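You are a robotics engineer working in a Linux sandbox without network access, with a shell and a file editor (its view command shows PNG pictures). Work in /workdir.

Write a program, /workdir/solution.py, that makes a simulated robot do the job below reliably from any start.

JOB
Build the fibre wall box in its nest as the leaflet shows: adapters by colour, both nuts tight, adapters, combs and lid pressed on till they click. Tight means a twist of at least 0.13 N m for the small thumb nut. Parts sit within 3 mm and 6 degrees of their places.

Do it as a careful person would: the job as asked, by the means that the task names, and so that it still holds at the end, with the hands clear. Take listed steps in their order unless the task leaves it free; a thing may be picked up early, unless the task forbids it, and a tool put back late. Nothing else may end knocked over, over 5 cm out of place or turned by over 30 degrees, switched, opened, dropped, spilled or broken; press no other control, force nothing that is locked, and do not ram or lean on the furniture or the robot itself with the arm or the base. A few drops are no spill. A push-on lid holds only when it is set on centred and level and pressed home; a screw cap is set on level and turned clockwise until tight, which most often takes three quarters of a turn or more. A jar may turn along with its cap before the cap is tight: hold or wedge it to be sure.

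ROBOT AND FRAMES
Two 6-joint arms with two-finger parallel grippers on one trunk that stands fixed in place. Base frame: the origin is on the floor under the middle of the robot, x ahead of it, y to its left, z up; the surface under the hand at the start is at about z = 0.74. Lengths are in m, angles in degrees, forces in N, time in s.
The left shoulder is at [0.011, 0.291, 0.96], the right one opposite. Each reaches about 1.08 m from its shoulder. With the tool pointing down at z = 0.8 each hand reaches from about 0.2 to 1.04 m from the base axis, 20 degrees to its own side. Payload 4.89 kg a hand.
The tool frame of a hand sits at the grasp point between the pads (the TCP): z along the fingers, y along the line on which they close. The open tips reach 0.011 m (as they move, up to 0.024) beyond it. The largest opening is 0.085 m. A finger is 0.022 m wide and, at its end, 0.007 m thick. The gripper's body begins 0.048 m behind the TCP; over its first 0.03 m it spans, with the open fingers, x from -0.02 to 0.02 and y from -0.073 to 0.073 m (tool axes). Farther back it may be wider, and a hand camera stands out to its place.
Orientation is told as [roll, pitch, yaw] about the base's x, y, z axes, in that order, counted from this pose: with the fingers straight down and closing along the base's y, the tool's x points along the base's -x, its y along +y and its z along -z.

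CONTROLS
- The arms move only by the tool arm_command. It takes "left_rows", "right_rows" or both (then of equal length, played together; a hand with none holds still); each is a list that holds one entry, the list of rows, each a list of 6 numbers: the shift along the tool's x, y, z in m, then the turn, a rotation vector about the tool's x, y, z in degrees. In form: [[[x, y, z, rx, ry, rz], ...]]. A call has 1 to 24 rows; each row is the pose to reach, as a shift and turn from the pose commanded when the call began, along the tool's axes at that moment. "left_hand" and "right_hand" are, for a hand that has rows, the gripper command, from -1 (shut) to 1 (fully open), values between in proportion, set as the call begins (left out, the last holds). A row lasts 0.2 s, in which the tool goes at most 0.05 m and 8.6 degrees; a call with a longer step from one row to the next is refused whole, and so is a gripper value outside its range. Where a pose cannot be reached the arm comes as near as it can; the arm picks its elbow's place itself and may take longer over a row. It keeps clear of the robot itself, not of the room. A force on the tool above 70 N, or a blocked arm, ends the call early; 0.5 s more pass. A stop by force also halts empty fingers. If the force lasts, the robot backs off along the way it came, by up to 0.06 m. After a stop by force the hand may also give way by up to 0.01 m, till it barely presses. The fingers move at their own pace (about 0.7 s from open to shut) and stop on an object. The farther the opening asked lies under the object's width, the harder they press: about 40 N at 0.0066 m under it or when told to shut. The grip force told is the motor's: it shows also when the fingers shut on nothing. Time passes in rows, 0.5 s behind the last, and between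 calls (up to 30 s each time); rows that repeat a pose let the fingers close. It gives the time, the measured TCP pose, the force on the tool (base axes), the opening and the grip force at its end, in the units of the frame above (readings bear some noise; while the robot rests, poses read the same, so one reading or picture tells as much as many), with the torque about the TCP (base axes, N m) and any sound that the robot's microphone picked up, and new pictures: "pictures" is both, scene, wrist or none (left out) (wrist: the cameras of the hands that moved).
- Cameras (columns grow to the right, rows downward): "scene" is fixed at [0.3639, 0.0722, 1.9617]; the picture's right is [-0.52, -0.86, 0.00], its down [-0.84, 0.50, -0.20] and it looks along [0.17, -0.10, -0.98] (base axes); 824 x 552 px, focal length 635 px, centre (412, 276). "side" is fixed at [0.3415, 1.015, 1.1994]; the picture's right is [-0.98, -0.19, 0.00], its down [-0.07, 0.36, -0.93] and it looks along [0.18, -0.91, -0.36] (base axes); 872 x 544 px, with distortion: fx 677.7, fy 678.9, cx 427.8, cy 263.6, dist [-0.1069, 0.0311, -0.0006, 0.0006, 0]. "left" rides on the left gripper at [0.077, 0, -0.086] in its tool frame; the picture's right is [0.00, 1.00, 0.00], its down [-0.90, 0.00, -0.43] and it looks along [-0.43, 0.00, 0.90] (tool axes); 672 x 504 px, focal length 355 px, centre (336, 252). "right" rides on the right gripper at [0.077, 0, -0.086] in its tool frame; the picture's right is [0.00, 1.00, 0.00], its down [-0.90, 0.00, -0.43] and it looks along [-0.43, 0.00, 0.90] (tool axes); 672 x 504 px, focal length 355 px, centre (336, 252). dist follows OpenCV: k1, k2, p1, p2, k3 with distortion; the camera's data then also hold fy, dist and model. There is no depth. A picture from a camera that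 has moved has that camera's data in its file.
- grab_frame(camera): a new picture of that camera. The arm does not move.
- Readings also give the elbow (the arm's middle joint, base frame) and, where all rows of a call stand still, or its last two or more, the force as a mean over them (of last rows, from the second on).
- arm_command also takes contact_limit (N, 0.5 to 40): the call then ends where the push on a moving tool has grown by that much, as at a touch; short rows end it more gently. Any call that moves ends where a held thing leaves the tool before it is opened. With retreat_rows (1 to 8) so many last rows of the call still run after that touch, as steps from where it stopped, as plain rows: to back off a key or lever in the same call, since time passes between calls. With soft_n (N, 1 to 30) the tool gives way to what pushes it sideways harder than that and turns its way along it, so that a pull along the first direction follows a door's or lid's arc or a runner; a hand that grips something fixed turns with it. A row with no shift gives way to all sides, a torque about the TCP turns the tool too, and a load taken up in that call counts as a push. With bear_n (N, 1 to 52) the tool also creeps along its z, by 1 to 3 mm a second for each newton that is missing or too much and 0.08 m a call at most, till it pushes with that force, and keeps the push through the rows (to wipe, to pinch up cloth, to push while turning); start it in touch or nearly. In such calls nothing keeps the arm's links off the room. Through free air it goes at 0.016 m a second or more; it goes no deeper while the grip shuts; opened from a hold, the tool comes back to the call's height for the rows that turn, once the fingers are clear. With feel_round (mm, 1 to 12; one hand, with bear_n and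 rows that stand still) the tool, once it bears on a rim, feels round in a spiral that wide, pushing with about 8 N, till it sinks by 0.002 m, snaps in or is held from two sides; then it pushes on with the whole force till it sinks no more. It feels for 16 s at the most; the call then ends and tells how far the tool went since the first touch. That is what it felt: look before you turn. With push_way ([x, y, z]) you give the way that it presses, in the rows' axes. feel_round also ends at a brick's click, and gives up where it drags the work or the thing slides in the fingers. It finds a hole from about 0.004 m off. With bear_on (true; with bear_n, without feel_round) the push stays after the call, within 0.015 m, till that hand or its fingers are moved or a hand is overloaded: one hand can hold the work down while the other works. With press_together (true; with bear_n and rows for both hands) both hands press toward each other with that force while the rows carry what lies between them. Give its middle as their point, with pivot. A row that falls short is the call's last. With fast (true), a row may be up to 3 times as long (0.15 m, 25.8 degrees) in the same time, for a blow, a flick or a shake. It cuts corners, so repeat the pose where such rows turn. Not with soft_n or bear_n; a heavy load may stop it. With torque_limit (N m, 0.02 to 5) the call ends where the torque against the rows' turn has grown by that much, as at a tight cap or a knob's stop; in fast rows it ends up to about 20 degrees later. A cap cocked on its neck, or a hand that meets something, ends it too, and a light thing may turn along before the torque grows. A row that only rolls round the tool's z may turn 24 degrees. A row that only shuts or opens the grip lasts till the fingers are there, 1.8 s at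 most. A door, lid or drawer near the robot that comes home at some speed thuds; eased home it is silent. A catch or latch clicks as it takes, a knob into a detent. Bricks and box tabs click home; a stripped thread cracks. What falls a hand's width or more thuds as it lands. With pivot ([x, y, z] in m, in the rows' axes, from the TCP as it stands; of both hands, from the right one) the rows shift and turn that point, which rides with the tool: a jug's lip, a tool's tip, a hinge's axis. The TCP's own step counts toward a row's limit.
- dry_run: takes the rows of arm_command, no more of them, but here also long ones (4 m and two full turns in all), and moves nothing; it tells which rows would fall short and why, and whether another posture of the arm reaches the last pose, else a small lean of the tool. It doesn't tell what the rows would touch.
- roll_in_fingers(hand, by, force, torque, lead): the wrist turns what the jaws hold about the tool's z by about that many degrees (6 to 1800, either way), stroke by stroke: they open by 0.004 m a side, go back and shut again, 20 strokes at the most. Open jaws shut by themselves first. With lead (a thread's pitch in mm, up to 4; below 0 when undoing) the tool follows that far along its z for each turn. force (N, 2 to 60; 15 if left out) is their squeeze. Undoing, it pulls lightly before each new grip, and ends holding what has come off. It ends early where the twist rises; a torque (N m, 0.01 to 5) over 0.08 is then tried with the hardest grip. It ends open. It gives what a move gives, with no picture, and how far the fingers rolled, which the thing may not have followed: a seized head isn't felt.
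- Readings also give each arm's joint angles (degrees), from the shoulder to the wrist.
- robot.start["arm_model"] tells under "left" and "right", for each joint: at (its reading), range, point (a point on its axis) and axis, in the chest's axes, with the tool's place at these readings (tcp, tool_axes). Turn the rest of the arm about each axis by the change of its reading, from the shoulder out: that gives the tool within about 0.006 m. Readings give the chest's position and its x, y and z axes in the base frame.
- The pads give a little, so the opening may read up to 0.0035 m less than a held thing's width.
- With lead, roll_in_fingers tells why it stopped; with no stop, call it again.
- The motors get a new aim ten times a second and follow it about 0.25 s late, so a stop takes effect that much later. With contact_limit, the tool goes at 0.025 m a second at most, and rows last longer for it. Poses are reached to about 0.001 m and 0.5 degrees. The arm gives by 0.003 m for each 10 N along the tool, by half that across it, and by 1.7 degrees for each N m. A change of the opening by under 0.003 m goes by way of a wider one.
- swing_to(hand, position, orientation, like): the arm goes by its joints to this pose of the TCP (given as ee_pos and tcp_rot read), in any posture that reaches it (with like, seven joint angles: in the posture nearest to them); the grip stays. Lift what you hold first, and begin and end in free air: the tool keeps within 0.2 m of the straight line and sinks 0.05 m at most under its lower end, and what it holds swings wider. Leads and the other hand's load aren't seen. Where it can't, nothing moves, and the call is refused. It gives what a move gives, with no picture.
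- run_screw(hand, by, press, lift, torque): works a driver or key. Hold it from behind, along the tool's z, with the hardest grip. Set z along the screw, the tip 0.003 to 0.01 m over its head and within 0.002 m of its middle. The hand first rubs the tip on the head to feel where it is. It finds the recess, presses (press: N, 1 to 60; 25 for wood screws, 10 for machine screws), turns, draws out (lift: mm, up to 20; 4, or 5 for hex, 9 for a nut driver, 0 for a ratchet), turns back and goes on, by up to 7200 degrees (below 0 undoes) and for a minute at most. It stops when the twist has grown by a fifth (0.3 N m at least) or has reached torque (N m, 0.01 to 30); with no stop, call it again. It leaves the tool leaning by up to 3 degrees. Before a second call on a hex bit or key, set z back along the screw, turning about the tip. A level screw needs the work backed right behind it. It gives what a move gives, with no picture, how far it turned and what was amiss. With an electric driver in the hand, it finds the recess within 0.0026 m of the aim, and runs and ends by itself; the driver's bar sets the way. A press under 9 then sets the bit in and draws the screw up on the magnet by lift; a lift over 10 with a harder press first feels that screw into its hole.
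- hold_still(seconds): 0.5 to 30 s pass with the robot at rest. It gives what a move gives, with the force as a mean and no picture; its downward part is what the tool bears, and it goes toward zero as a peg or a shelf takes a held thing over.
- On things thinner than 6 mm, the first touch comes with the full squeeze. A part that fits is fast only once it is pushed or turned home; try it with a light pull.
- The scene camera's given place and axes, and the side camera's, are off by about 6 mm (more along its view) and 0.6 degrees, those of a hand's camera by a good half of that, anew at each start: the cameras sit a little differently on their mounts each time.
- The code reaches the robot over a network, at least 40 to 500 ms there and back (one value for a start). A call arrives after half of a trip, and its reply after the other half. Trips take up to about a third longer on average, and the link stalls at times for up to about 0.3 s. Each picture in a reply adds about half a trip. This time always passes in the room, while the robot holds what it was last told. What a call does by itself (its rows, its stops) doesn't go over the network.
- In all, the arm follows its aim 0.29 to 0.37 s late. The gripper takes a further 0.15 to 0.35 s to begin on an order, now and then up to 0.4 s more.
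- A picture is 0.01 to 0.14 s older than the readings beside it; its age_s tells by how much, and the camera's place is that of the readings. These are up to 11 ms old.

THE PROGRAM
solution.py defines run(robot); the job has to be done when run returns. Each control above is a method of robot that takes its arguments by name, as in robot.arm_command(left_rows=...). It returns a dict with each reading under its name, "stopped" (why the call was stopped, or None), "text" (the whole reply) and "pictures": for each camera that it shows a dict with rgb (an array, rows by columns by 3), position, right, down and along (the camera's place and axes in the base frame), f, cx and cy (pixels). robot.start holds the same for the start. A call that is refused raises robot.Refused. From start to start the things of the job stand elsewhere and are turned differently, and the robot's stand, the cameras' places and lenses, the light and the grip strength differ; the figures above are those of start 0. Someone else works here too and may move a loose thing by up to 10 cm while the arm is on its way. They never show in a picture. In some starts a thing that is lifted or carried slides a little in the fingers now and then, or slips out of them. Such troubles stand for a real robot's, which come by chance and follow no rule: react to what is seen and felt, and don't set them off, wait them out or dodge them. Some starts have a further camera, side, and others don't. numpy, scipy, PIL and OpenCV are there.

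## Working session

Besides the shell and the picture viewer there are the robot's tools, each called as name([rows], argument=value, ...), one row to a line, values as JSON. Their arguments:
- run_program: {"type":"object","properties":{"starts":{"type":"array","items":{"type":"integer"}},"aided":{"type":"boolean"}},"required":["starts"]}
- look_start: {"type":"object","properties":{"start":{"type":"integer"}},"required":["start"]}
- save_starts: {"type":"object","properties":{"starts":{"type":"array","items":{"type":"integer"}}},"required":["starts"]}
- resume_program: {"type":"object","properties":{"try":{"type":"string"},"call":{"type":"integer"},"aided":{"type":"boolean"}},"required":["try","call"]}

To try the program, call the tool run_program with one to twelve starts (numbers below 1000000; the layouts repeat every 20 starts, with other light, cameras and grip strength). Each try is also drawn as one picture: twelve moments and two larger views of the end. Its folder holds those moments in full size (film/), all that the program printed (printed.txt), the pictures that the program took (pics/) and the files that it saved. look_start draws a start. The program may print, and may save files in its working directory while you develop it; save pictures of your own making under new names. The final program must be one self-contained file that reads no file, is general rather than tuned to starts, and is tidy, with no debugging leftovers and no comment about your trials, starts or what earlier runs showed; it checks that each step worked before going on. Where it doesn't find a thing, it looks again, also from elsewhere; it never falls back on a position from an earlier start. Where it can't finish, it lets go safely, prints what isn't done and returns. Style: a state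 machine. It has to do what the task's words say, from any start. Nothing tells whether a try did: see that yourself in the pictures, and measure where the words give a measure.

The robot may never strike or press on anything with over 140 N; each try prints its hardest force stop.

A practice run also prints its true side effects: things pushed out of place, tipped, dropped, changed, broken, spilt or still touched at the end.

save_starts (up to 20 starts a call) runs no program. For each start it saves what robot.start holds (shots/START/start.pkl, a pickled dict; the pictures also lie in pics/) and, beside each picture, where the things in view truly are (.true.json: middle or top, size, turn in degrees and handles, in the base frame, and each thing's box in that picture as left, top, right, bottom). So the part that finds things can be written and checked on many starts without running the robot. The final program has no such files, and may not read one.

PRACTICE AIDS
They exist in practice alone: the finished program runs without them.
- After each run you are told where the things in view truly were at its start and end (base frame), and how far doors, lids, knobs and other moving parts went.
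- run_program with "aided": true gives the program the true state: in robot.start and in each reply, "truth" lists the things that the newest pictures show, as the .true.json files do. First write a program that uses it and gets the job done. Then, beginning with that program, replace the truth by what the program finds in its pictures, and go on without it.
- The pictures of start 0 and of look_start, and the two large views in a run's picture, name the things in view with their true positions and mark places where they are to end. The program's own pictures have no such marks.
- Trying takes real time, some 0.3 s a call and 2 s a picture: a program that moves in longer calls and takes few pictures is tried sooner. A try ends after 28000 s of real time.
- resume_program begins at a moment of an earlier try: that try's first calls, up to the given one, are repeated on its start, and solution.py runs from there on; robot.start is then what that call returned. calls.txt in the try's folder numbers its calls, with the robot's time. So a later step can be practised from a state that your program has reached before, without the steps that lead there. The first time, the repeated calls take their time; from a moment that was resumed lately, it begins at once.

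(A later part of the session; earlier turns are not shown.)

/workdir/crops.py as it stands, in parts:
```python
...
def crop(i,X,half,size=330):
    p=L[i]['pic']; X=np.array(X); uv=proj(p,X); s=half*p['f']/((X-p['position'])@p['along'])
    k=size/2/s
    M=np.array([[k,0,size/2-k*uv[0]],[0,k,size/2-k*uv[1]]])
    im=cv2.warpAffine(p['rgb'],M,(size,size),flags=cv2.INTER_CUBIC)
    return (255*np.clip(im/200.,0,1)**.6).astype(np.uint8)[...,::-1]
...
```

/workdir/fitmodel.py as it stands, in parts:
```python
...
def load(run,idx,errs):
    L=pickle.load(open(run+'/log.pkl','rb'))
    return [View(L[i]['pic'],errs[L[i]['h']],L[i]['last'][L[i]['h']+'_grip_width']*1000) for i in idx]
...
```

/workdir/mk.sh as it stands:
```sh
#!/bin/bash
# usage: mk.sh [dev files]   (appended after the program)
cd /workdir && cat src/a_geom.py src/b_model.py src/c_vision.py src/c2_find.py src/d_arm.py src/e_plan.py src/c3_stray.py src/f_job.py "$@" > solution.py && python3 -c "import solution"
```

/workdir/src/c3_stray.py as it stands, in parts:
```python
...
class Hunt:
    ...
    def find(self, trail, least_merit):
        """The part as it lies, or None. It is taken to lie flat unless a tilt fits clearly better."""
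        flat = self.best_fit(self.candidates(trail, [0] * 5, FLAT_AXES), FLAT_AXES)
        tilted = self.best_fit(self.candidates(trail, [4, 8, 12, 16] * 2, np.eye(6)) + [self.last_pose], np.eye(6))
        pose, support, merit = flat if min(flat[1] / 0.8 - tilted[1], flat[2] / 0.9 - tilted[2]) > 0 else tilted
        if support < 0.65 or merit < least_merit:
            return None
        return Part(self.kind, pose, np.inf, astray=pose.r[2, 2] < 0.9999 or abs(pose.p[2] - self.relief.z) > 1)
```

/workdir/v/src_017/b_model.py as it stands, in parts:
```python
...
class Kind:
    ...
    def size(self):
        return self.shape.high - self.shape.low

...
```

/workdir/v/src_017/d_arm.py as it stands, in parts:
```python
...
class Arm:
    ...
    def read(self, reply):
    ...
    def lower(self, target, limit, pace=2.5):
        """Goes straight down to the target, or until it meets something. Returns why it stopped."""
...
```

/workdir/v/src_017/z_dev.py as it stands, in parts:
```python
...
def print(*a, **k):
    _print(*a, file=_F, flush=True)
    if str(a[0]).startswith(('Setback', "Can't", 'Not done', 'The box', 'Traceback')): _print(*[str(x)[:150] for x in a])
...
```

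```bash
cd /workdir; cat t21.py; echo ------; cat t27.py; echo ------; cat src/z_dev.py; echo -----; cat an.py; echo ----; cat ev.sh show.sh; ls runs | tail -40; df -h /workdir
```

```text
# Monte Carlo of the mover: shift a part by 30..100 mm, plan approach, grasp, and spare place
from t17 import *
SC=pickle.load(open('v/scenes.pkl','rb')); runs=[f'L{n:02}' for n in sorted(SC)]
def job_for(run):
    e=SC[int(run[1:])]; b=Bench.__new__(Bench); b.top,b.wall_y=e['top'],e['wall_y']; b.leaflet=e['leaflet'] and Leaflet(Pose(*e['leaflet'][0]),e['leaflet'][1])
    j=Job(R); j.scene=Scene(Pose(*e['box']),b); j.scene.loose=[Part(KN[n],Pose(*p)) for n,p in e['loose']]
    for a in j.arms: a.box=j.scene.box; a.aim=a.tool=a.rest
    return j
def attempt(j,part):
    k=part.kind; step=next(s for s in STEPS if s.kind is k); Job.step=property(lambda self:step)
    for a in j.arms: a.aim=a.tool=a.rest; a.opening=85
    j.held=None
    g=plan_grasp(j.scene,j.arms,step,part,Relief(j.scene,1,part))
    if not g: return 'NOGRASP',None
    j.arms.sort(key=lambda a:a is not g.arm)
    if not j.route(g.tool.shifted(dz=k.viewing_height)): return 'NOROUTE',g
    j.scene.loose.remove(part)
    try:
        j.arm.aim=j.arm.tool=g.tool; j.arm.opening=g.grip.width; j.held=g.grip.held
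        if g.direct:
            return ('direct' if j.route(seat_pose(j.scene,j.arm,step,j.held).shifted(dz=step.entry+10)) else 'NOCARRY'),g
        for p in spare_places(j.scene,j.arms,step,g.grip):
            if j.route(p.shifted(dz=25)): return 'aside',g
        return 'NOPLACE',g
    finally: j.scene.loose.append(part)
if __name__=='__main__':
    rng=np.random.default_rng(int(sys.argv[1])); from collections import Counter; C=Counter()
    for run in runs[int(sys.argv[1])%4::4]:
        j=job_for(run); sc=j.scene; allp=list(sc.loose)
        for it in range(int(sys.argv[2])):
            part=allp[rng.integers(len(allp))]; k=part.kind; old=part.pose
            first=next(i for i,s in enumerate(STEPS) if s.kind is k); sc.fitted=list(STEPS[:first])
            sc.loose=[p for p in allp if any(s.kind is p.kind for s in STEPS[first:])]
            rel=Relief(sc,8,part)
            for _ in range(50):
                a=rng.uniform(0,2*np.pi); d=rng.uniform(40,100); pose=Pose.flat(*(old.p+(d*np.cos(a),d*np.sin(a),0)),old.yaw+rng.uniform(-25,25)); pts=pose(body_points(k))
                if rel.depth(pts)<0.1 and sc.bench.holds(np.vstack([pts+(x,y,0) for x in(-12,12) for y in(-12,12)])).all(): break
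            else: continue
            part.pose=pose; t=time.time(); r,g=attempt(j,part); C[r]+=1
            if r.isupper() or g.grip.span>g.grip.width or g.tool.tilt>31:
                print(run[-2:],k.name,r,pose.p[:2],'yaw %.0f'%wrap(pose.yaw,180),'wallgap %.0f'%(pts[:,1].min()-sc.bench.wall_y),'r %.0f'%min(np.hypot(*(pose.p-a.foot)[:2]) for a in j.arms),g and (g.arm.name,round(g.cost),'tilt',round(g.tool.tilt),'w',round(g.grip.width),round(g.grip.span)),'%.0fs'%(time.time()-t),flush=True)
            part.pose=old
    print(C)
------
# Monte Carlo: parts resting flat (any face) on the box floor or on the nest plate / beside it
from t21 import *
from collections import Counter
rng=np.random.default_rng(int(sys.argv[1])); C=Counter()
for run in runs[int(sys.argv[1])%2::8]:
    j=job_for(run); sc=j.scene; allp=list(sc.loose)
    for it in range(int(sys.argv[2])):
        first=rng.choice([0,1,2,3,4,5,6,7,8,9,10,11,13,14]); k=STEPS[first].kind; sc.fitted=list(STEPS[:first])
        sc.loose=[p for p in allp if any(s.kind is p.kind for s in STEPS[first:])]; rel=Relief(sc,0)
        face=rng.choice([0,0,0,0,2,4]) if k.size[0]<35 else rng.choice([0,0,0,2]) if k is not SPOOL else 0
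        seat=STEPS[first].seat.p; src=np.array([rng.uniform(-250,100),250 if k in(NUT,BAR) else -250,0])
        for _ in range(300):
            r=turn((0,0,rng.uniform(0,360)))@LYINGS[face]; m=sc.box(seat*(1,1,0)+rng.uniform(0,.6)*(src-seat)*(1,1,0)+np.r_[rng.normal(0,15,2),0])
            loc=sc.box.inv()(m); floor=10 if abs(loc[0])<82 and abs(loc[1])<107 else 5.6 if abs(loc[0])<103 and abs(loc[1])<128 else 0
            if floor==0: continue
            m[2]=sc.box.p[2]+floor+(abs(r)@k.size)[2]/2; pose=k.likeliest(Pose(m-r@k.middle,r),r[:,2])
            g=np.array(list(product(*[np.linspace(a,b,12) for a,b in zip(k.shape.low+.3,k.shape.high-.3)]))); g=g[k.shape.contains(g)]
            if rel.depth(pose(g))<0.2: break
        else: continue
        part=Part(k,pose,astray=True); sc.loose.append(part); t=time.time()
        step=STEPS[first]; g=None
        for margin in eval(os.environ.get('M','(1,)')):
            g=g or plan_grasp(sc,j.arms,step,part,Relief(sc,margin,part))
        C[bool(g)]+=1
        if not g: print(run[-2:],step.name,'face',face,loc[:2],'yaw %.0f'%wrap(pose.yaw,180),'%.0fs'%(time.time()-t),flush=True)
print(C)
------


import pickle, sys, time, traceback
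np.set_printoptions(precision=1, suppress=True, linewidth=200)
LOG = []; CALLS = [0]; JOB = [None]; ST = ['']
_F = open('dev.txt', 'w'); _print = print
def print(*a, **k):
    _print(*a, file=_F, flush=True)
    if str(a[0]).startswith(('Setback', "Can't", 'Not done', 'The box', 'Traceback')): _print(*[str(x)[:150] for x in a])
_tighten = Arm.tighten
def tighten(self, twist):
    r = _tighten(self, twist); CALLS[0] += 1
    print(f"   #{CALLS[0]} t{self.reply['t']:.0f} tighten", twist, r, self.reply['stopped'], self.reply.get('fingers rolled'), self.reply.get('heard'), self.tool.p); return r
Arm.tighten = tighten
def _pp(p): return None if p is None else (p.p.copy(), p.r.copy())
_send = Arm.send
def send(self, poses, opening=None, **o):
    z0 = self.aim
    r = _send(self, poses, opening, **o); CALLS[0] += 1
    j = JOB[0]
    ref = j.seat if j and j.seat is not None and ST[0] in ('insert', 'press', 'screw', 'release') else poses[-1]
    print(f"   #{CALLS[0]} t{self.reply['t']:.0f} {self.name[0]} n{len(poses)} p{self.tool.p} d{self.tool.p - ref.p} a{self.tool.angle_to(ref):.1f} F{self.force} T{self.twist:.2f} w{self.opening:.1f} g{self.reply[self.name + '_grip_force']:.0f}",
          opening if opening is not None else '', self.reply.get('heard') or '', (r or '')[:90])
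    if 'pictures' in o:
        pic = dict(self.reply['pictures'][self.name]); pic.pop('rgb')
        LOG.append(dict(call=CALLS[0], tag=ST[0] + ' ' + (j.to_do[0].name if j.to_do else ''), h=self.name, pic=pic, tool=_pp(self.tool), opening=self.opening,
                        me=self.mount_error.copy(), held=_pp(j.held), box=_pp(self.box), truth=self.reply.get('truth'), tone=self.bench_tone,
                        fitted=len(j.scene.fitted) if j.scene else 0, loose=[(p.kind.name, _pp(p.pose)) for p in j.scene.loose] if j.scene else []))
    return r
Arm.send = send
def _wrap(name):
    f = getattr(Job, name)
    def g(self):
        ST[0] = name; t = time.process_time()
        print(f"{name.upper()} {self.to_do[0].name if self.to_do else ''}")
        r = f(self)
        if name == 'survey' and self.scene:
            print('  boxes', [(a.box.p, round(a.box.yaw, 2), a.mount_error) for a in self.arms], 'missing', [k.name for k in self.missing()], len(self.scene.loose))
        if name == 'approach' and r is State.GRASP:
            g_ = self.grasp_plan; print('  plan', g_.arm.name, g_.part.pose.p, round(g_.part.pose.yaw, 1), round(g_.cost, 1), g_.direct, 'astray' if g_.part.astray else '', 'grip', g_.grip.tool.p, round(g_.grip.tool.yaw), round(g_.grip.tool.tilt), 'lay', round(g_.grip.laying.tilt), 'w %.1f %.1f %.1f' % (g_.grip.width, g_.grip.span, g_.grip.opening), 'tool tilt', round(g_.tool.tilt))
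        if name == 'grasp': print('  held', self.held.p, round(self.held.tilt, 1), round(self.held.yaw, 1))
        return r
    setattr(Job, name, g)
for _s in State:
    if _s is not State.DONE: _wrap(_s.name.lower())
_fit = fit_edges
def fit_edges(views, shape, pose, axes, *a, **k):
    p, s = _fit(views, shape, pose, axes, *a, **k)
    if ST[0] == 'check': print(f"     fit check d{p.p - pose.p} a{p.angle_to(pose):.1f} s{s:.2f}")
    return p, s
_find = Hunt.find; _best = Hunt.best_fit
def best_fit(self, *a):
    r = _best(self, *a); print('     hunt fit', r[0](self.kind.middle), 'up %.2f yaw %.0f s%.2f m%.2f' % (r[0].r[2, 2], r[0].yaw, r[1], r[2])); return r
def find(self, trail, **k):
    r = _find(self, trail, **k); print('HUNT', self.kind.name, r and (r.astray, round(float(np.degrees(np.arccos(np.clip(r.pose.r[2, 2], -1, 1)))))), np.array(trail).ravel())
    for e in LOG[-len(self.views):]: e.update(trail=trail, wall=JOB[0].scene.bench.wall_y, fit=[s.name for s in JOB[0].scene.fitted], kind=self.kind.name)
    return r
Hunt.find = find; Hunt.best_fit = best_fit
_slid = has_slid
def has_slid(*a):
    r = _slid(*a); print('     slid', r); return r
def run(robot):
    JOB[0] = Job(robot)
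    try: JOB[0].work()
    except Exception: print(traceback.format_exc()); _print(traceback.format_exc()[-400:])
    finally: pickle.dump(LOG, open('log.pkl', 'wb')); print('cpu', time.process_time())
-----
import sys,re,glob,os
for d in sorted(sum([glob.glob('runs/'+a+'*') for a in sys.argv[1:]],[])):
    f=d+'/dev.txt' if os.path.exists(d+'/dev.txt') else d+'/printed.txt'
    T=open(f).read().split('\n'); st='';name=''; out=[]; dur={}; t0=0; ins=[]; sl=[]; ch=[]; ref=None; g=0
    for l in T:
        m=re.match(r'([A-Z_]{4,}) (.*)',l)
        if m:
            if st=='INSERT' and last: ins.append(f"{last[0]:.1f}"+(f"x{n}" if n>1 else '')+('!' if last[1] else ''))
            st,name=m.groups(); n=0; last=None
        m=re.search(r'#(\d+) t(\d+) . n(\d+) p\[(.*?)\] d\[(.*?)\].*F\[(.*?)\]',l)
        if m:
            t=int(m[2]); dur[st]=dur.get(st,0)+t-t0; t0=t
            if st=='INSERT' and (int(m[3])>5): 
                z=float(m[5].split()[-1]); last=(z,'stopped' in l); n+= 1 if ((z<8 or 'stopped' in l) and not (int(m[3])>20 and 'stopped' not in l)) else 0
            mg=re.search(r' g(\d+)',l); g=max(g,int(mg[1])) if mg and st=='GRASP' else g
        m=re.search(r'fit (\S+) d\[(.*?)\] a(\S+) s(\S+)',l)
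        if m:
            v=[float(x) for x in m[2].split()]; r=sum(x*x for x in v)**.5
            if m[1]=='slide_seen' and st=='GRASP': ref=r*(1 if v[2]>0 else -1)
            if m[1]=='slide_seen' and st=='CARRY': sl.append(f"{r*(1 if v[2]>0 else -1)-ref:.1f}")
            if m[1]=='check': ch.append((r,float(m[3]),float(m[4])))
        if l.startswith(('Setback',"Can't",'Not done','Traceback','SEARCH','SET_ASIDE')) or 'thud' in l or ' pop' in l or 'crack' in l or (' tighten 0' in l and 'True' not in l): out.append(f"[{t0}s {name}] {l[:130]}" if not l.startswith(('SEARCH','SET_ASIDE')) else ('S' if l.startswith('SEARCH') else 'A')+':'+l.split(' ',1)[1])
    print('==',d,'t',t0,'grip',g,'built' if 'The box is built.' in T else 'FAILED','snaps',sum(l.count('snap')-l.count(' pop') for l in T), 'check max %.1f %.1f min s %.2f'%(max(c[0] for c in ch),max(c[1] for c in ch),min(c[2] for c in ch)) if ch else '')
    if os.environ.get('V'): print('  ins',' '.join(ins))
    print('  ',' | '.join(out))
----
#!/bin/bash
# ev.sh run pattern : state-level log from the first match on
grep -v "^   #" runs/$1/dev.txt | awk -v a="$2" '$0~a{p=1} p' | cut -c1-${W:-170} | head -${N:-150}
#!/bin/bash
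# show.sh run "^START" nth "^END"
awk -v a="$2" -v n=${3:-1} -v e="${4:-^CHECK}" '$0~a{c++} c>=n{print; if(p&&$0~e)exit; p=1}' runs/$1/dev.txt | cut -c1-${W:-130}
016_start70
016_start71
016_start72
016_start73
016_start74
016_start75
016_start76
016_start77
017_start78
017_start79
017_start80
017_start81
017_start82
017_start83
017_start84
017_start85
017_start86
017_start87
017_start88
017_start89
018_start100
018_start101
018_start90
018_start91
018_start92
018_start93
018_start94
018_start95
018_start96
018_start97
018_start98
018_start99
019_start118
019_start138
019_start158
019_start178
019_start198
019_start218
019_start238
019_start258
Filesystem      Size  Used Avail Use% Mounted on
/dev/vda        252G  2.9G   79G   4% /
```

```bash
cd /workdir; for d in runs/018_* runs/017_* runs/016_*; do grep -B2 "^HUNT.* None" $d/dev.txt | grep -v '^--' | paste - - - | sed -e 's/hunt fit \[[^]]*\]//g' -e 's/  */ /g' | cut -c1-110 | sed "s|^|$(basename $d) |"; done
```

```text
018_start93  up 1.00 yaw 166 s0.63 m0.36	 up 1.00 yaw -96 s0.63 m0.34	HUNT thumb nut None [657.4 210.2 768.2 685.1 117.5 7
018_start96  up -0.00 yaw 101 s0.62 m0.70	 up 0.01 yaw 101 s0.64 m0.73	HUNT spool None [ 853. -189.6 781.8 782.7 -27.6 800
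018_start96  up -0.00 yaw 108 s0.59 m0.17	 up 0.02 yaw 101 s0.84 m0.16	HUNT spool None [ 923.3 -351.7 763.3 853. -189.6 78
017_start80  up 1.00 yaw 123 s0.33 m-0.01	 up -0.27 yaw 90 s1.00 m0.05	HUNT thumb nut None [ 647.4 -105. 740.4 647.7 195. 
016_start68  up -1.00 yaw -138 s0.57 m0.82	 up -0.99 yaw 68 s0.62 m0.81	HUNT thumb nut None [538.3 300.3 755.1 538.3 300.3
016_start68  up 1.00 yaw 166 s0.57 m0.85	 up 0.98 yaw -171 s0.62 m0.85	HUNT thumb nut None [537.3 296.6 740.2 537.3 296.6 
016_start68  up 1.00 yaw 164 s0.56 m0.85	 up 1.00 yaw -72 s0.60 m0.85	HUNT thumb nut None [534.8 296.2 740.2 534.8 296.2 7
016_start68  up 1.00 yaw 136 s0.59 m0.83	 up -0.97 yaw 62 s0.64 m0.83	HUNT thumb nut None [537.3 100. 756.4 537.3 100. 756
016_start68  up 1.00 yaw 54 s0.53 m0.83	 up 0.99 yaw -90 s0.59 m0.79	HUNT thumb nut None [535. 93. 740.2 535. 93. 740.2]
016_start68  up 1.00 yaw -29 s0.50 m0.81	 up 0.98 yaw 133 s0.55 m0.80	HUNT thumb nut None [536. 93. 740.2 536. 93. 740.2]
016_start69  up 0.00 yaw 90 s0.97 m0.33	 up 0.06 yaw 91 s0.95 m0.35	HUNT clamp bar None [537.1 -60.4 765.9 746.3 55.6 783.
016_start69  up -0.00 yaw 90 s0.93 m0.26	 up 0.04 yaw -93 s0.85 m0.28	HUNT clamp bar None [ 796.6 -154.4 739.9 796.2 145.6
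016_start69  up 0.00 yaw 90 s0.87 m0.30	 up 0.12 yaw 91 s0.91 m0.32	HUNT clamp bar None [537.1 -60.4 765.9 746.3 55.6 783.
016_start70  up -1.00 yaw 124 s0.62 m0.82	 up 0.98 yaw -91 s0.64 m0.79	HUNT thumb nut None [602.5 81.2 756.2 602.5 81.2 75
016_start70  up 1.00 yaw 87 s0.60 m0.82	 up 0.99 yaw 83 s0.64 m0.83	HUNT thumb nut None [607.1 85. 739.6 607.1 85. 739.6]
016_start71  up -0.00 yaw 46 s0.78 m0.31	 up 0.05 yaw -136 s0.76 m0.33	HUNT grommet None [ 826.1 -249. 768.5 685.5 -44.4 7
016_start72  up 1.00 yaw -92 s0.26 m0.08	 up 0.94 yaw 90 s0.49 m0.08	HUNT cassette None [ 647.6 -104.9 739.8 647.5 195.1 7
016_start72  up 1.00 yaw -170 s0.57 m0.82	 up 0.93 yaw 84 s0.66 m0.81	HUNT thumb nut None [626.9 411. 756.1 626.9 411. 756
016_start72  up 1.00 yaw -166 s0.55 m0.82	 up 0.99 yaw 67 s0.61 m0.82	HUNT thumb nut None [625. 405. 739.8 625. 405. 739.8
016_start72  up 1.00 yaw -89 s0.57 m0.82	 up -0.64 yaw 155 s0.63 m0.82	HUNT thumb nut None [507.5 130.5 756.1 507.5 130.5 
016_start72  up 1.00 yaw -97 s0.54 m0.77	 up 0.97 yaw -34 s0.65 m0.81	HUNT thumb nut None [509. 122. 739.8 509. 122. 739.8
016_start73  up -1.00 yaw -105 s0.58 m0.82	 up -0.94 yaw -141 s0.61 m0.81	HUNT thumb nut None [604.5 189.7 756.1 604.5 189
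016_start73  up -0.00 yaw 96 s0.63 m0.55	 up 0.27 yaw 9 s0.57 m0.58	HUNT thumb nut None [609.5 187.3 766.8 698.6 131.9 773
016_start73  up 1.00 yaw 164 s0.57 m0.84	 up -0.90 yaw 117 s0.62 m0.82	HUNT thumb nut None [608. 131.2 756.2 608. 131.2 75
016_start73  up 1.00 yaw 29 s0.61 m0.82	 up 1.00 yaw -39 s0.62 m0.82	HUNT thumb nut None [607. 126. 739.5 607. 126. 739.5]
016_start73  up 1.00 yaw 67 s0.59 m0.83	 up 0.95 yaw -3 s0.61 m0.85	HUNT thumb nut None [608.2 125.9 739.5 608.2 125.9 739
016_start76  up 1.00 yaw -153 s0.59 m0.80	 up 0.99 yaw -56 s0.64 m0.83	HUNT thumb nut None [647.6 360.4 756.4 647.6 360.4 
016_start76  up 1.00 yaw -97 s0.58 m0.78	 up 0.99 yaw -36 s0.64 m0.82	HUNT thumb nut None [651. 365. 739.9 651. 365. 739.9
016_start77  up -1.00 yaw 158 s0.62 m0.85	 up -0.94 yaw 113 s0.62 m0.80	HUNT thumb nut None [646.2 269.9 756.1 646.2 269.9
016_start77  up 1.00 yaw -166 s0.58 m0.85	 up 0.96 yaw 39 s0.67 m0.82	HUNT thumb nut None [650.7 266.2 740. 650.7 266.2 74
016_start77  up 1.00 yaw 91 s0.18 m-0.03	 up 0.44 yaw 41 s0.32 m0.13	HUNT cassette None [ 746.9 -105.2 740. 746.4 194.8 74
016_start77  up 1.00 yaw -84 s0.18 m-0.05	 up 0.95 yaw 90 s0.39 m-0.01	HUNT cassette None [ 746.9 -105.2 740. 746.4 194.8 
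```

```bash
cd /workdir; ./mk.sh; (timeout 550 python3 t21.py 0 40 > v/mc0.txt 2>&1 & timeout 550 python3 t21.py 2 40 > v/mc2.txt 2>&1; wait); cat v/mc0.txt v/mc2.txt
```

```text
Counter({'direct': 74, 'aside': 11})
18 cassette cover aside [981. -30.] yaw 82 wallgap 510 r 1001 ('right', 43, 'tilt', 50, 'w', 56, 56) 1s
18 cassette cover aside [955.  34.] yaw 78 wallgap 573 r 974 ('right', 34, 'tilt', 50, 'w', 56, 56) 1s
Counter({'direct': 86, 'aside': 22})
```

```bash
cd /workdir; python3 - <<'E'
import re
s=open('src/c3_stray.py').read()
s=s.replace("        if support < 0.65 or merit < least_merit:\n","        if merit < least_merit or support < np.interp(merit, (0.4, 0.7), (0.65, 0.55)):\n")
open('src/c3_stray.py','w').write(s)
E
awk '/^APPROACH cassette cover/{p=1} p' runs/018_start94/dev.txt | cut -c1-200 | head -110; cat t33.py
```

```text
APPROACH cassette cover
   #659 t1564 r n14 p[908.3 -21.8 850.7] d[-0.8 -0.7  2.3] a0.2 F[-0.2 -0.4  0.6] T-0.02 w84.9 g0 85.2  
   #660 t1566 r n1 p[908.3 -21.8 850.7] d[0. 0. 0.] a0.1 F[-0.1  0.2 -0.3] T0.01 w84.9 g0   
  plan right [911.5  -4.2 739.9] 81.2 22.3 False  grip [-17.3   0.   23.4] 0 15 lay 15 w 55.8 55.8 69.8 tool tilt 15
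GRASP cassette cover
   #661 t1567 r n3 p[908.9 -19.9 813.3] d[ 0.1  1.4 -0. ] a0.0 F[-0.3 -0.5  0.5] T-0.03 w68.7 g0 69.8  
   #662 t1570 r n13 p[908.2 -23.2 770.3] d[-0.6 -1.9 -0. ] a0.1 F[ 0.  -0.1 -0.1] T-0.01 w68.7 g0   
   #663 t1572 r n4 p[908.9 -21.9 762.3] d[ 0.1 -0.6 -1. ] a0.1 F[-0.  -0.1  0.2] T0.01 w68.7 g0   
   #664 t1574 r n1 p[908.9 -21.9 762.4] d[0.  0.  0.1] a0.1 F[-0.2  0.   0.3] T0.02 w56.1 g22 0  
  held [-10.7   0.   27.1] 15.0 -0.0
SET_ASIDE cassette cover
   #665 t1579 r n19 p[ 810.1 -151.   789.9] d[0.7 1.  1.7] a0.5 F[ 0.6 -0.1 -0.3] T-0.03 w56.1 g21   
   #666 t1582 r n13 p[ 810.1 -151.3  762.4] d[ 0.  -0.3  4.2] a0.4 F[0.1 0.3 0.6] T0.01 w56.1 g21   stopped in row 12 (right hand): the force on the tool changed by as much as was asked; the
   #667 t1583 r n1 p[ 810.1 -151.3  762.3] d[ 0.  -0.3 -0.1] a0.4 F[0.1 0.1 0.1] T0.00 w65.2 g0 65.1  
   #668 t1585 r n4 p[ 810.  -151.4  847.9] d[-0.1 -0.4  0.4] a0.4 F[-0.2 -0.7 -0.5] T0.00 w65.2 g0   
APPROACH cassette cover
   #669 t1587 r n5 p[ 826.1 -155.   846.2] d[-0.4 -0.3 -0. ] a0.1 F[-0.6 -0.5  0.1] T-0.01 w85.2 g0 85.2  
   #670 t1588 r n1 p[ 826.2 -155.1  846.2] d[ 0.1 -0.1  0. ] a0.0 F[-0.1 -0.2  0.3] T-0.03 w85.2 g0   
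  plan right [ 827.4 -154.3  739.9] 171.2 0.1 True  grip [ 0.   0.  21.3] 180 0 lay 0 w 55.8 55.8 69.8 tool tilt 0
GRASP cassette cover
   #671 t1589 r n3 p[ 828.8 -154.2  811.4] d[1.4 0.1 0.3] a0.2 F[0.5 0.3 0. ] T-0.02 w69.1 g0 69.80000000000001  
   #672 t1592 r n13 p[ 826.6 -154.6  768.4] d[-0.8 -0.3  0.3] a0.6 F[-0.  -0.1 -0.2] T-0.03 w69.1 g0   
   #673 t1594 r n4 p[ 826.7 -153.4  761.2] d[-0.7  0.9  0.1] a0.1 F[ 0.4 -0.2 -0.2] T0.03 w69.1 g0   
   #674 t1596 r n1 p[ 826.7 -153.3  761.4] d[0.  0.1 0.2] a0.0 F[-0.2 -0.1  0.3] T0.03 w56.1 g22 0  
  held [-1.4  0.  21.5] 0.0 180.0
CARRY cassette cover
   #675 t1601 r n20 p[782.8  44.3 820.1] d[-0.   0.5 -1.4] a0.4 F[ 0.5  0.4 -0.7] T-0.04 w56.1 g22   
   #676 t1602 r n1 p[782.8  44.3 819.9] d[ 0.   0.  -0.2] a0.1 F[ 0.3  0.4 -0.6] T0.00 w56.1 g21   
     slid False
INSERT cassette cover
   #677 t1603 r n1 p[782.7  44.1 816.6] d[-0.1  0.3 21.1] a0.4 F[ 0.6 -0.2 -0.1] T0.02 w56.1 g21   
   #678 t1606 r n14 p[783.4  43.1 800.2] d[ 0.6 -0.7  4.7] a0.2 F[-0.3  0.4  1.2] T-0.03 w56.1 g21   stopped in row 13 (right hand): the force on the tool changed by as much as was asked; the
   #679 t1608 r n4 p[783.6  43.4 816. ] d[ 0.8 -0.4 20.5] a0.3 F[-0.4  0.3 -0.1] T0.01 w56.1 g21   
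   #680 t1609 r n1 p[783.6  44.7 815.3] d[ 0.8  0.9 19.8] a0.2 F[ 0.2 -0.3  0.4] T0.02 w56.1 g21   
   #681 t1612 r n13 p[783.7  43.4 800.3] d[ 0.9 -0.4  4.8] a0.4 F[-2.7  0.9  1. ] T-0.03 w56.1 g21   stopped in row 11 (right hand): the force on the tool changed by as much as was asked; the
   #682 t1613 r n4 p[783.6  43.8 816.2] d[ 0.8 -0.  20.7] a0.5 F[ 0.2  0.  -0.3] T0.01 w56.1 g21   
   #683 t1614 r n1 p[782.4  42.4 814.9] d[-0.4 -1.4 19.4] a0.2 F[-0.1 -0.4 -0.3] T0.01 w56.1 g21   
   #684 t1617 r n13 p[782.1  43.8 800.3] d[-0.7 -0.   4.8] a0.2 F[-2.3 -1.9  9.7] T-0.04 w56.1 g21   stopped in row 13 (right hand): the force on the tool changed by as much as was asked; the
   #685 t1619 r n4 p[782.2  44.  815.1] d[-0.6  0.2 19.6] a0.2 F[-0.2 -1.   0.5] T0.00 w56.1 g22   
   #686 t1620 r n1 p[782.9  43.2 816.1] d[ 0.1 -0.6 20.6] a0.2 F[ 0.6  0.1 -0.9] T0.01 w56.1 g21   
   #687 t1623 r n14 p[783.8  43.1 800.2] d[ 1.  -0.7  4.7] a0.3 F[-1.4  0.3  1. ] T-0.01 w56.1 g22   stopped in row 12 (right hand): the force on the tool changed by as much as was asked; the
   #688 t1624 r n4 p[784.2  43.1 815.6] d[ 1.4 -0.7 20.1] a0.3 F[ 0.2  0.8 -0.1] T0.00 w56.1 g22   
   #689 t1625 r n1 p[782.8  44.4 815.4] d[-0.   0.6 19.9] a0.3 F[-0.3 -1.1 -0.1] T0.00 w56.1 g22   
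   #690 t1628 r n13 p[782.1  44.5 800.2] d[-0.7  0.7  4.7] a0.4 F[-0.3 -1.8  0.6] T-0.02 w56.1 g22   stopped in row 12 (right hand): the force on the tool changed by as much as was asked; the
   #691 t1630 r n4 p[782.8  45.3 815.1] d[-0.   1.5 19.6] a0.4 F[-0.9  0.7 -0.7] T-0.01 w56.1 g21   
   #692 t1631 r n1 p[783.9  43.8 815.2] d[ 1.1 -0.  19.7] a0.3 F[ 0.9 -0.5 -0.9] T-0.03 w56.1 g22   
   #693 t1634 r n13 p[783.6  43.2 800.1] d[ 0.8 -0.6  4.6] a0.3 F[ 0.1 -0.1  0.5] T0.00 w56.1 g21   stopped in row 12 (right hand): the force on the tool changed by as much as was asked; the
   #694 t1635 r n4 p[782.5  43.  814.6] d[-0.3 -0.8 19.1] a0.3 F[ 0.5 -0.4 -0.6] T0.02 w56.1 g21   
   #695 t1636 r n1 p[781.8  44.1 815.4] d[-1.   0.3 19.9] a0.3 F[-0.7  0.6  0.1] T0.03 w56.1 g21   
   #696 t1640 r n13 p[782.2  44.2 800.4] d[-0.6  0.4  4.9] a0.4 F[-2.  -1.5  9.6] T0.01 w56.1 g22   stopped in row 13 (right hand): the force on the tool changed by as much as was asked; the
   #697 t1641 r n4 p[782.7  43.6 814.5] d[-0.1 -0.2 19. ] a0.4 F[-0.1 -0.1 -0.3] T0.01 w56.1 g22   
   #698 t1642 r n1 p[782.6  45.2 816.7] d[-0.2  1.4 21.2] a0.3 F[-0.1  0.5 -0.2] T-0.01 w56.1 g22   
   #699 t1645 r n14 p[783.5  45.1 800.3] d[0.7 1.3 4.8] a0.4 F[ 1.1 -0.6  0.9] T0.04 w56.1 g21   stopped in row 12 (right hand): the force on the tool changed by as much as was asked; the
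   #700 t1647 r n4 p[783.3  47.2 814.9] d[ 0.5  3.4 19.4] a0.4 F[-0.6 -0.1  0.1] T-0.02 w56.1 g21   
   #701 t1648 r n1 p[783.2  42.3 815.5] d[ 0.4 -1.5 20. ] a0.3 F[ 1.1 -0.2 -0.3] T0.02 w56.1 g21   
   #702 t1650 r n13 p[782.   41.3 809.6] d[-0.8 -2.5 14.1] a0.1 F[-0.2  0.  -0.2] T0.01 w56.1 g21   stopped in row 8 (right hand): the force on the tool changed by as much as was asked; the 
   #703 t1651 r n2 p[782.   41.4 815.8] d[-0.8 -2.4 20.3] a0.1 F[-0.4  0.1  0.3] T0.03 w56.1 g21   
Setback in INSERT: cassette cover does not go into its seat
RECOVER cassette cover
SET_ASIDE cassette cover
   #704 t1654 r n8 p[589.3  46.  784.6] d[ 2.3  0.2 -1.4] a0.3 F[ 0.1  0.9 -0.3] T-0.02 w56.1 g22   
   #705 t1656 r n12 p[588.2  46.7 766.2] d[-1.1  0.7 10.3] a0.2 F[-0.1  0.2  0.2] T0.01 w56.1 g21   stopped in row 9 (right hand): the force on the tool changed by as much as was asked; the 
   #706 t1658 r n1 p[587.6  46.  766.1] d[-1.7  0.  -0.1] a0.2 F[ 0.1  0.2 -0.2] T-0.02 w65.3 g0 65.1  
   #707 t1659 r n4 p[587.3  43.9 850. ] d[-2.  -2.1 -1.3] a0.3 F[ 0.2  0.1 -0.2] T0.01 w65.3 g0   
APPROACH cassette cover
SEARCH cassette cover
   #708 t1662 r n7 p[587.6  50.1 880.6] d[-0.6  2.1  0.9] a0.2 F[-0.1 -0.2  1.3] T0.00 w85.1 g0 85.2  
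   #709 t1663 r n1 p[587.7  50.  880.7] d[ 0.1 -0.1  0.1] a0.1 F[-0.   0.1  0. ] T0.02 w85.1 g0   
   #710 t1668 r n24 p[588.3  48.1 879. ] d[ 0.2 -0.2 -0.6] a0.3 F[-0.2  0.4 -1.2] T0.00 w85.1 g0 85.2  
   #711 t1670 r n4 p[588.2  48.1 879. ] d[ 0.   0.1 -0.7] a0.2 F[0.4 0.4 0.2] T-0.01 w85.1 g0 85.2  
   #712 t1671 r n1 p[588.2  48.2 879. ] d[0.  0.1 0. ] a0.1 F[-0.1 -0.1 -0.2] T-0.02 w85.1 g0   
   #713 t1673 r n8 p[588.6  47.7 880.1] d[ 0.4 -0.3  0.4] a0.3 F[ 0.5  0.  -0.9] T0.01 w85.1 g0 85.2  
   #714 t1674 r n1 p[588.6  47.7 880.2] d[0.  0.  0.1] a0.1 F[ 0.1 -0.2 -0. ] T-0.03 w85.1 g0   
   #715 t1679 r n21 p[587.3  47.8 879.7] d[-0.9 -0.2 -0. ] a0.2 F[ 0.7 -0.4 -0.5] T0.01 w85.1 g0 85.2  
   #716 t1680 r n1 p[587.3  47.8 879.7] d[0. 0. 0.] a0.1 F[-0.1  0.2  0. ] T0.00 w85.1 g0   
     hunt fit [587.5  47.1 744. ] up 1.00 yaw 90 s0.74 m0.81
     hunt fit [587.4  47.  743.8] up 1.00 yaw 90 s0.76 m0.81
HUNT cassette cover (np.False_, 0) [588.2  48.  744.7 588.2  48.  744.7]
APPROACH cassette cover
   #717 t1686 r n8 p[586.6  46.7 845.1] d[ 0.6  0.7 -1.1] a0.1 F[-0.2  0.1 -0.2] T0.01 w85.1 g0 85.2  
   #718 t1687 r n1 p[586.5  46.7 845.3] d[-0.1  0.   0.2] a0.0 F[0.1 0.  0.1] T-0.01 w85.1 g0   
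  plan right [586.9  47.1 739.9] 90.1 0.4 True  grip [ 0.   0.  21.3] 0 0 lay 0 w 55.8 55.8 69.8 tool tilt 0
GRASP cassette cover
   #719 t1688 r n3 p[585.7  47.6 812.2] d[-1.2  0.5  1.1] a0.4 F[0.  0.1 0.2] T-0.01 w69.1 g0 69.8  
   #720 t1692 r n14 p[587.9  46.2 768.6] d[ 1.  -0.9  0.5] a0.2 F[-0.  -0.3  0. ] T0.00 w69.1 g0   
   #721 t1693 r n4 p[588.   47.5 760.9] d[ 1.1  0.4 -0.2] a0.4 F[ 0.3  0.2 -0.1] T0.02 w69.1 g0   
   #722 t1695 r n1 p[588.   47.5 761.1] d[0.  0.  0.2] a0.0 F[-0.1  0.1  0.1] T0.01 w56.1 g22 0  
  held [ 0.1  0.  21.2] 0.0 0.0
CARRY cassette cover
   #723 t1698 r n10 p[780.9  44.2 822.3] d[-1.9 -1.1  1.1] a0.1 F[ 0.3  0.1 -0.2] T0.04 w56.1 g22   
   #724 t1699 r n1 p[781.1  44.2 822.1] d[ 0.2  0.  -0.2] a0.0 F[-0.2  0.1 -0.4] T-0.01 w56.1 g22   
     slid False
INSERT cassette cover
   #725 t1700 r n1 p[783.   44.6 815. ] d[ 0.2 -0.7 19.8] a0.1 F[-0.5 -0.6 -0.6] T0.03 w56.1 g22   
   #726 t1704 r n13 p[782.7  46.7 795.3] d[-0.1  1.4  0.1] a0.1 F[ 0.4 -3.5  6.6] T-0.02 w56.1 g22   
RELEASE cassette cover
   #727 t1705 r n1 p[782.5  46.7 795.3] d[-0.3  1.4  0.1] a0.1 F[-0.1 -0.2  0.2] T-0.02 w65.3 g0 65.1  
   #728 t1707 r n4 p[783.4  45.9 877.2] d[ 0.6  0.6 82. ] a0.1 F[ 1.   0.1 -1. ] T0.00 w65.3 g0   
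CHECK cassette cover
   #729 t1708 r n1 p[783.1  46.1 877.4] d[-0.3  0.2  0.2] a0.0 F[-0.2 -0.3  0.1] T-0.01 w85.2 g0 85.2  
     fit check d[-0.4  1.1  0. ] a0.0 s0.92
APPROACH lid
   #730 t1713 r n16 p[ 441.4 -331.5 1019.6] d[ 1.4 -1.5 -0.4] a0.5 F[ 0.4 -0.4 -0.6] T-0.02 w85.2 g0 85.2  
   #731 t1716 l n12 p[795.8 283.3 904.8] d[ 0.8 -1.7 -0.6] a0.4 F[0.8 0.3 0. ] T0.01 w84.6 g0 85.2  
   #732 t1717 l n1 p[795.8 283.6 904.7] d[ 0.   0.3 -0.1] a0.1 F[-0.   0.1 -0.1] T0.02 w84.6 g0   
  plan left [790.7 284.2 739.7] 99.1 0.1 True  grip [ 0.   0.  55.7] -90 0 lay 0 w 27.8 27.8 41.8 tool tilt 0
GRASP lid
   #733 t1719 l n3 p[789.2 284.7 845.4] d[-1.5  0.5 -0. ] a0.3 F[-0.7  0.4 -0.1] T0.02 w41.9 g0 41.8  
   #734 t1723 l n13 p[791.5 285.8 802.7] d[0.8 1.6 0.3] a0.3 F[ 0.  -0.2  0. ] T0.00 w41.9 g0   
   #735 t1724 l n4 p[790.7 283.3 795.3] d[-0.  -0.9 -0.1] a0.4 F[ 0.3 -0.   0.1] T0.01 w41.9 g0   
import pickle,sys,numpy as np
L=pickle.load(open(f'runs/{sys.argv[1]}/log.pkl','rb')); last=None
for e in L:
    if e['tag'].endswith(sys.argv[2]):
        t=e['truth'] or []; t=t['things'] if isinstance(t,dict) else t
        s=[(x['centre'],x.get('tilt'),x.get('yaw')) for x in t if sys.argv[3] in x['name']]
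        s=(e['tag'].split()[0],s)
        if s!=last: print(e['call'],s)
        last=s
```

save_starts(starts=[500003,777777,123456,999998,31415,271828,604061,88009])

```text
shots/500003: start.pkl, pics/000_scene.true.json, pics/000_right.true.json, pics/000_left.true.json, pics/000_side.true.json
shots/777777: start.pkl, pics/000_scene.true.json, pics/000_right.true.json, pics/000_left.true.json, pics/000_side.true.json
shots/123456: start.pkl, pics/000_scene.true.json, pics/000_right.true.json, pics/000_left.true.json, pics/000_side.true.json
shots/999998: start.pkl, pics/000_scene.true.json, pics/000_right.true.json, pics/000_left.true.json, pics/000_side.true.json
shots/31415: start.pkl, pics/000_scene.true.json, pics/000_right.true.json, pics/000_left.true.json, pics/000_side.true.json
shots/271828: start.pkl, pics/000_scene.true.json, pics/000_right.true.json, pics/000_left.true.json, pics/000_side.true.json
shots/604061: start.pkl, pics/000_scene.true.json, pics/000_right.true.json, pics/000_left.true.json, pics/000_side.true.json
shots/88009: start.pkl, pics/000_scene.true.json, pics/000_right.true.json, pics/000_left.true.json, pics/000_side.true.json
```

```bash
cd /workdir; ./mk.sh; awk 'length>120{print FILENAME": "FNR": "length}' src/[a-f]*.py; python3 -m pyflakes solution.py 2>&1 | head; python3 - <<'E'
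import ast,re,collections
s=open('/workdir/solution.py').read(); t=ast.parse(s)
names=collections.Counter(re.findall(r'[A-Za-z_][A-Za-z_0-9]*',s))
for n in ast.walk(t):
    if isinstance(n,(ast.FunctionDef,ast.ClassDef)) and names[n.name]<2: print('unused def',n.name)
    if isinstance(n,ast.Name) and isinstance(n.ctx,ast.Store) and names[n.id]<2: print('unused name',n.id)
    if isinstance(n,ast.Attribute) and isinstance(n.ctx,ast.Store) and names[n.attr]<2: print('unused attr',n.attr)
    if isinstance(n,ast.alias) and names[(n.asname or n.name)]<2: print('unused import',n.name)
print(len(s.split('\n')), collections.Counter(min(len(l)//10*10,120) for l in s.split('\n') if len(l)>=100))
E
```

```text
src/e_plan.py: 293: 125
python3.13: No module named pyflakes
unused def __matmul__
unused def __call__
unused def approach
unused def search
unused def carry
unused def set_aside
unused def insert
unused def screw
unused def release
unused def press
unused def check
unused def recover
1866 Counter({100: 84, 110: 21, 120: 1})
```

```bash
cd /workdir; python3 - <<'E'
import json,glob
from PIL import Image
S=[500003, 777777, 123456, 999998, 31415, 271828, 604061, 88009]
t=json.load(open(f'shots/{S[0]}/pics/000_scene.true.json')); 
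T=t['things'] if isinstance(t,dict) else t
print([ (x['name']) for x in T]); print([x for x in T if 'leaf' in x['name'].lower()])
tiles=[]
for s in S:
    t=json.load(open(f'shots/{s}/pics/000_scene.true.json')); T=t['things'] if isinstance(t,dict) else t
    L=[x for x in T if 'leaf' in x['name'].lower()]
    im=Image.open(f'shots/{s}/pics/000_scene.png')
    b=[v for k,v in L[0].items() if 'box' in k][0] if L else (0,0,*im.size)
    tiles.append(im.crop(b).resize((480,400),Image.LANCZOS))
W=Image.new('RGB',(480*4,800))
for i,x in enumerate(tiles): W.paste(x,(i%4*480,i//4*400))
W.save('v/a.png')
E
```

```text
['cable grommet', 'cable grommet', 'fibre spool', 'fibre spool', 'splitter module', 'cable clamp bar', 'white splice cassette', 'cassette cover', 'blue adapter', 'blue adapter', 'green adapter', 'green adapter', 'small thumb nut', 'small thumb nut', 'splice comb', 'splice comb']
[]
```

View /workdir/v/a.png

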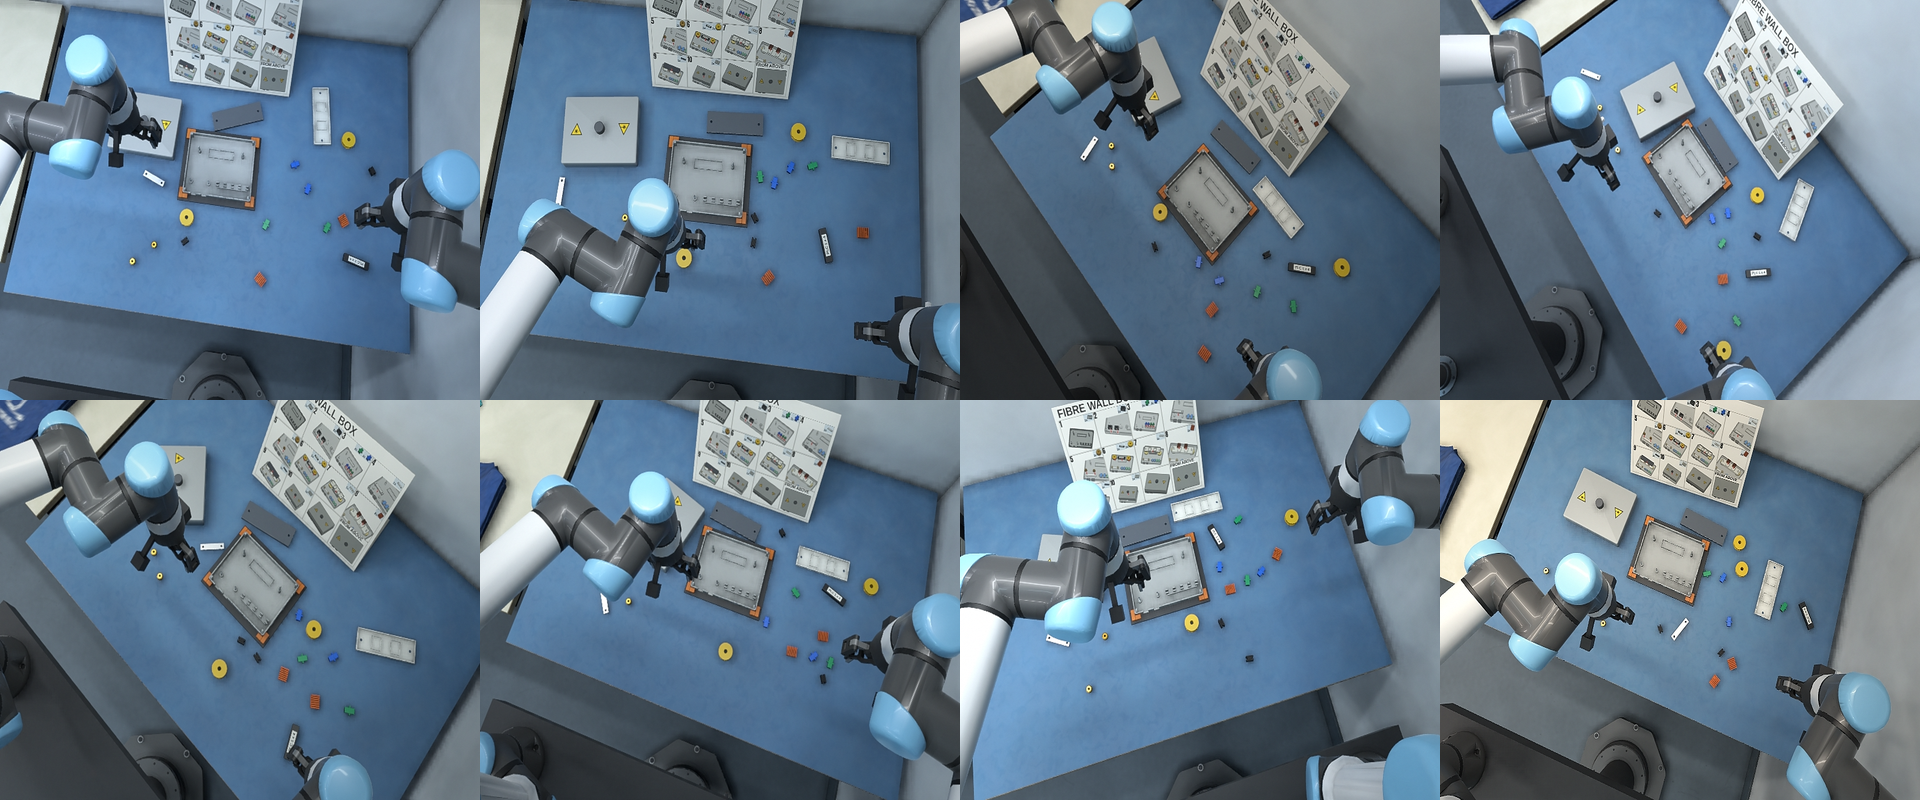

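```bash
cd /workdir; python3 - <<'E'
from PIL import Image
# panel positions read off the montage (tile 480x400 px of the full scene picture)
P={123456:(345,60),999998:(335,50),31415:(345,60),271828:(305,25),604061:(175,30),88009:(265,12)}
W=Image.new('RGB',(560*3,460*2))
for i,(s,(u,v)) in enumerate(P.items()):
    im=Image.open(f'shots/{s}/pics/000_scene.png'); x,y=u*im.size[0]/480,v*im.size[1]/400
    W.paste(im.crop((int(x-70),int(max(0,y-55)),int(x+70),int(max(0,y-55))+115)).resize((560,460),Image.LANCZOS),(i%3*560,i//3*460))
W.save('v/a.png')
E
```

```text
(no output)
```

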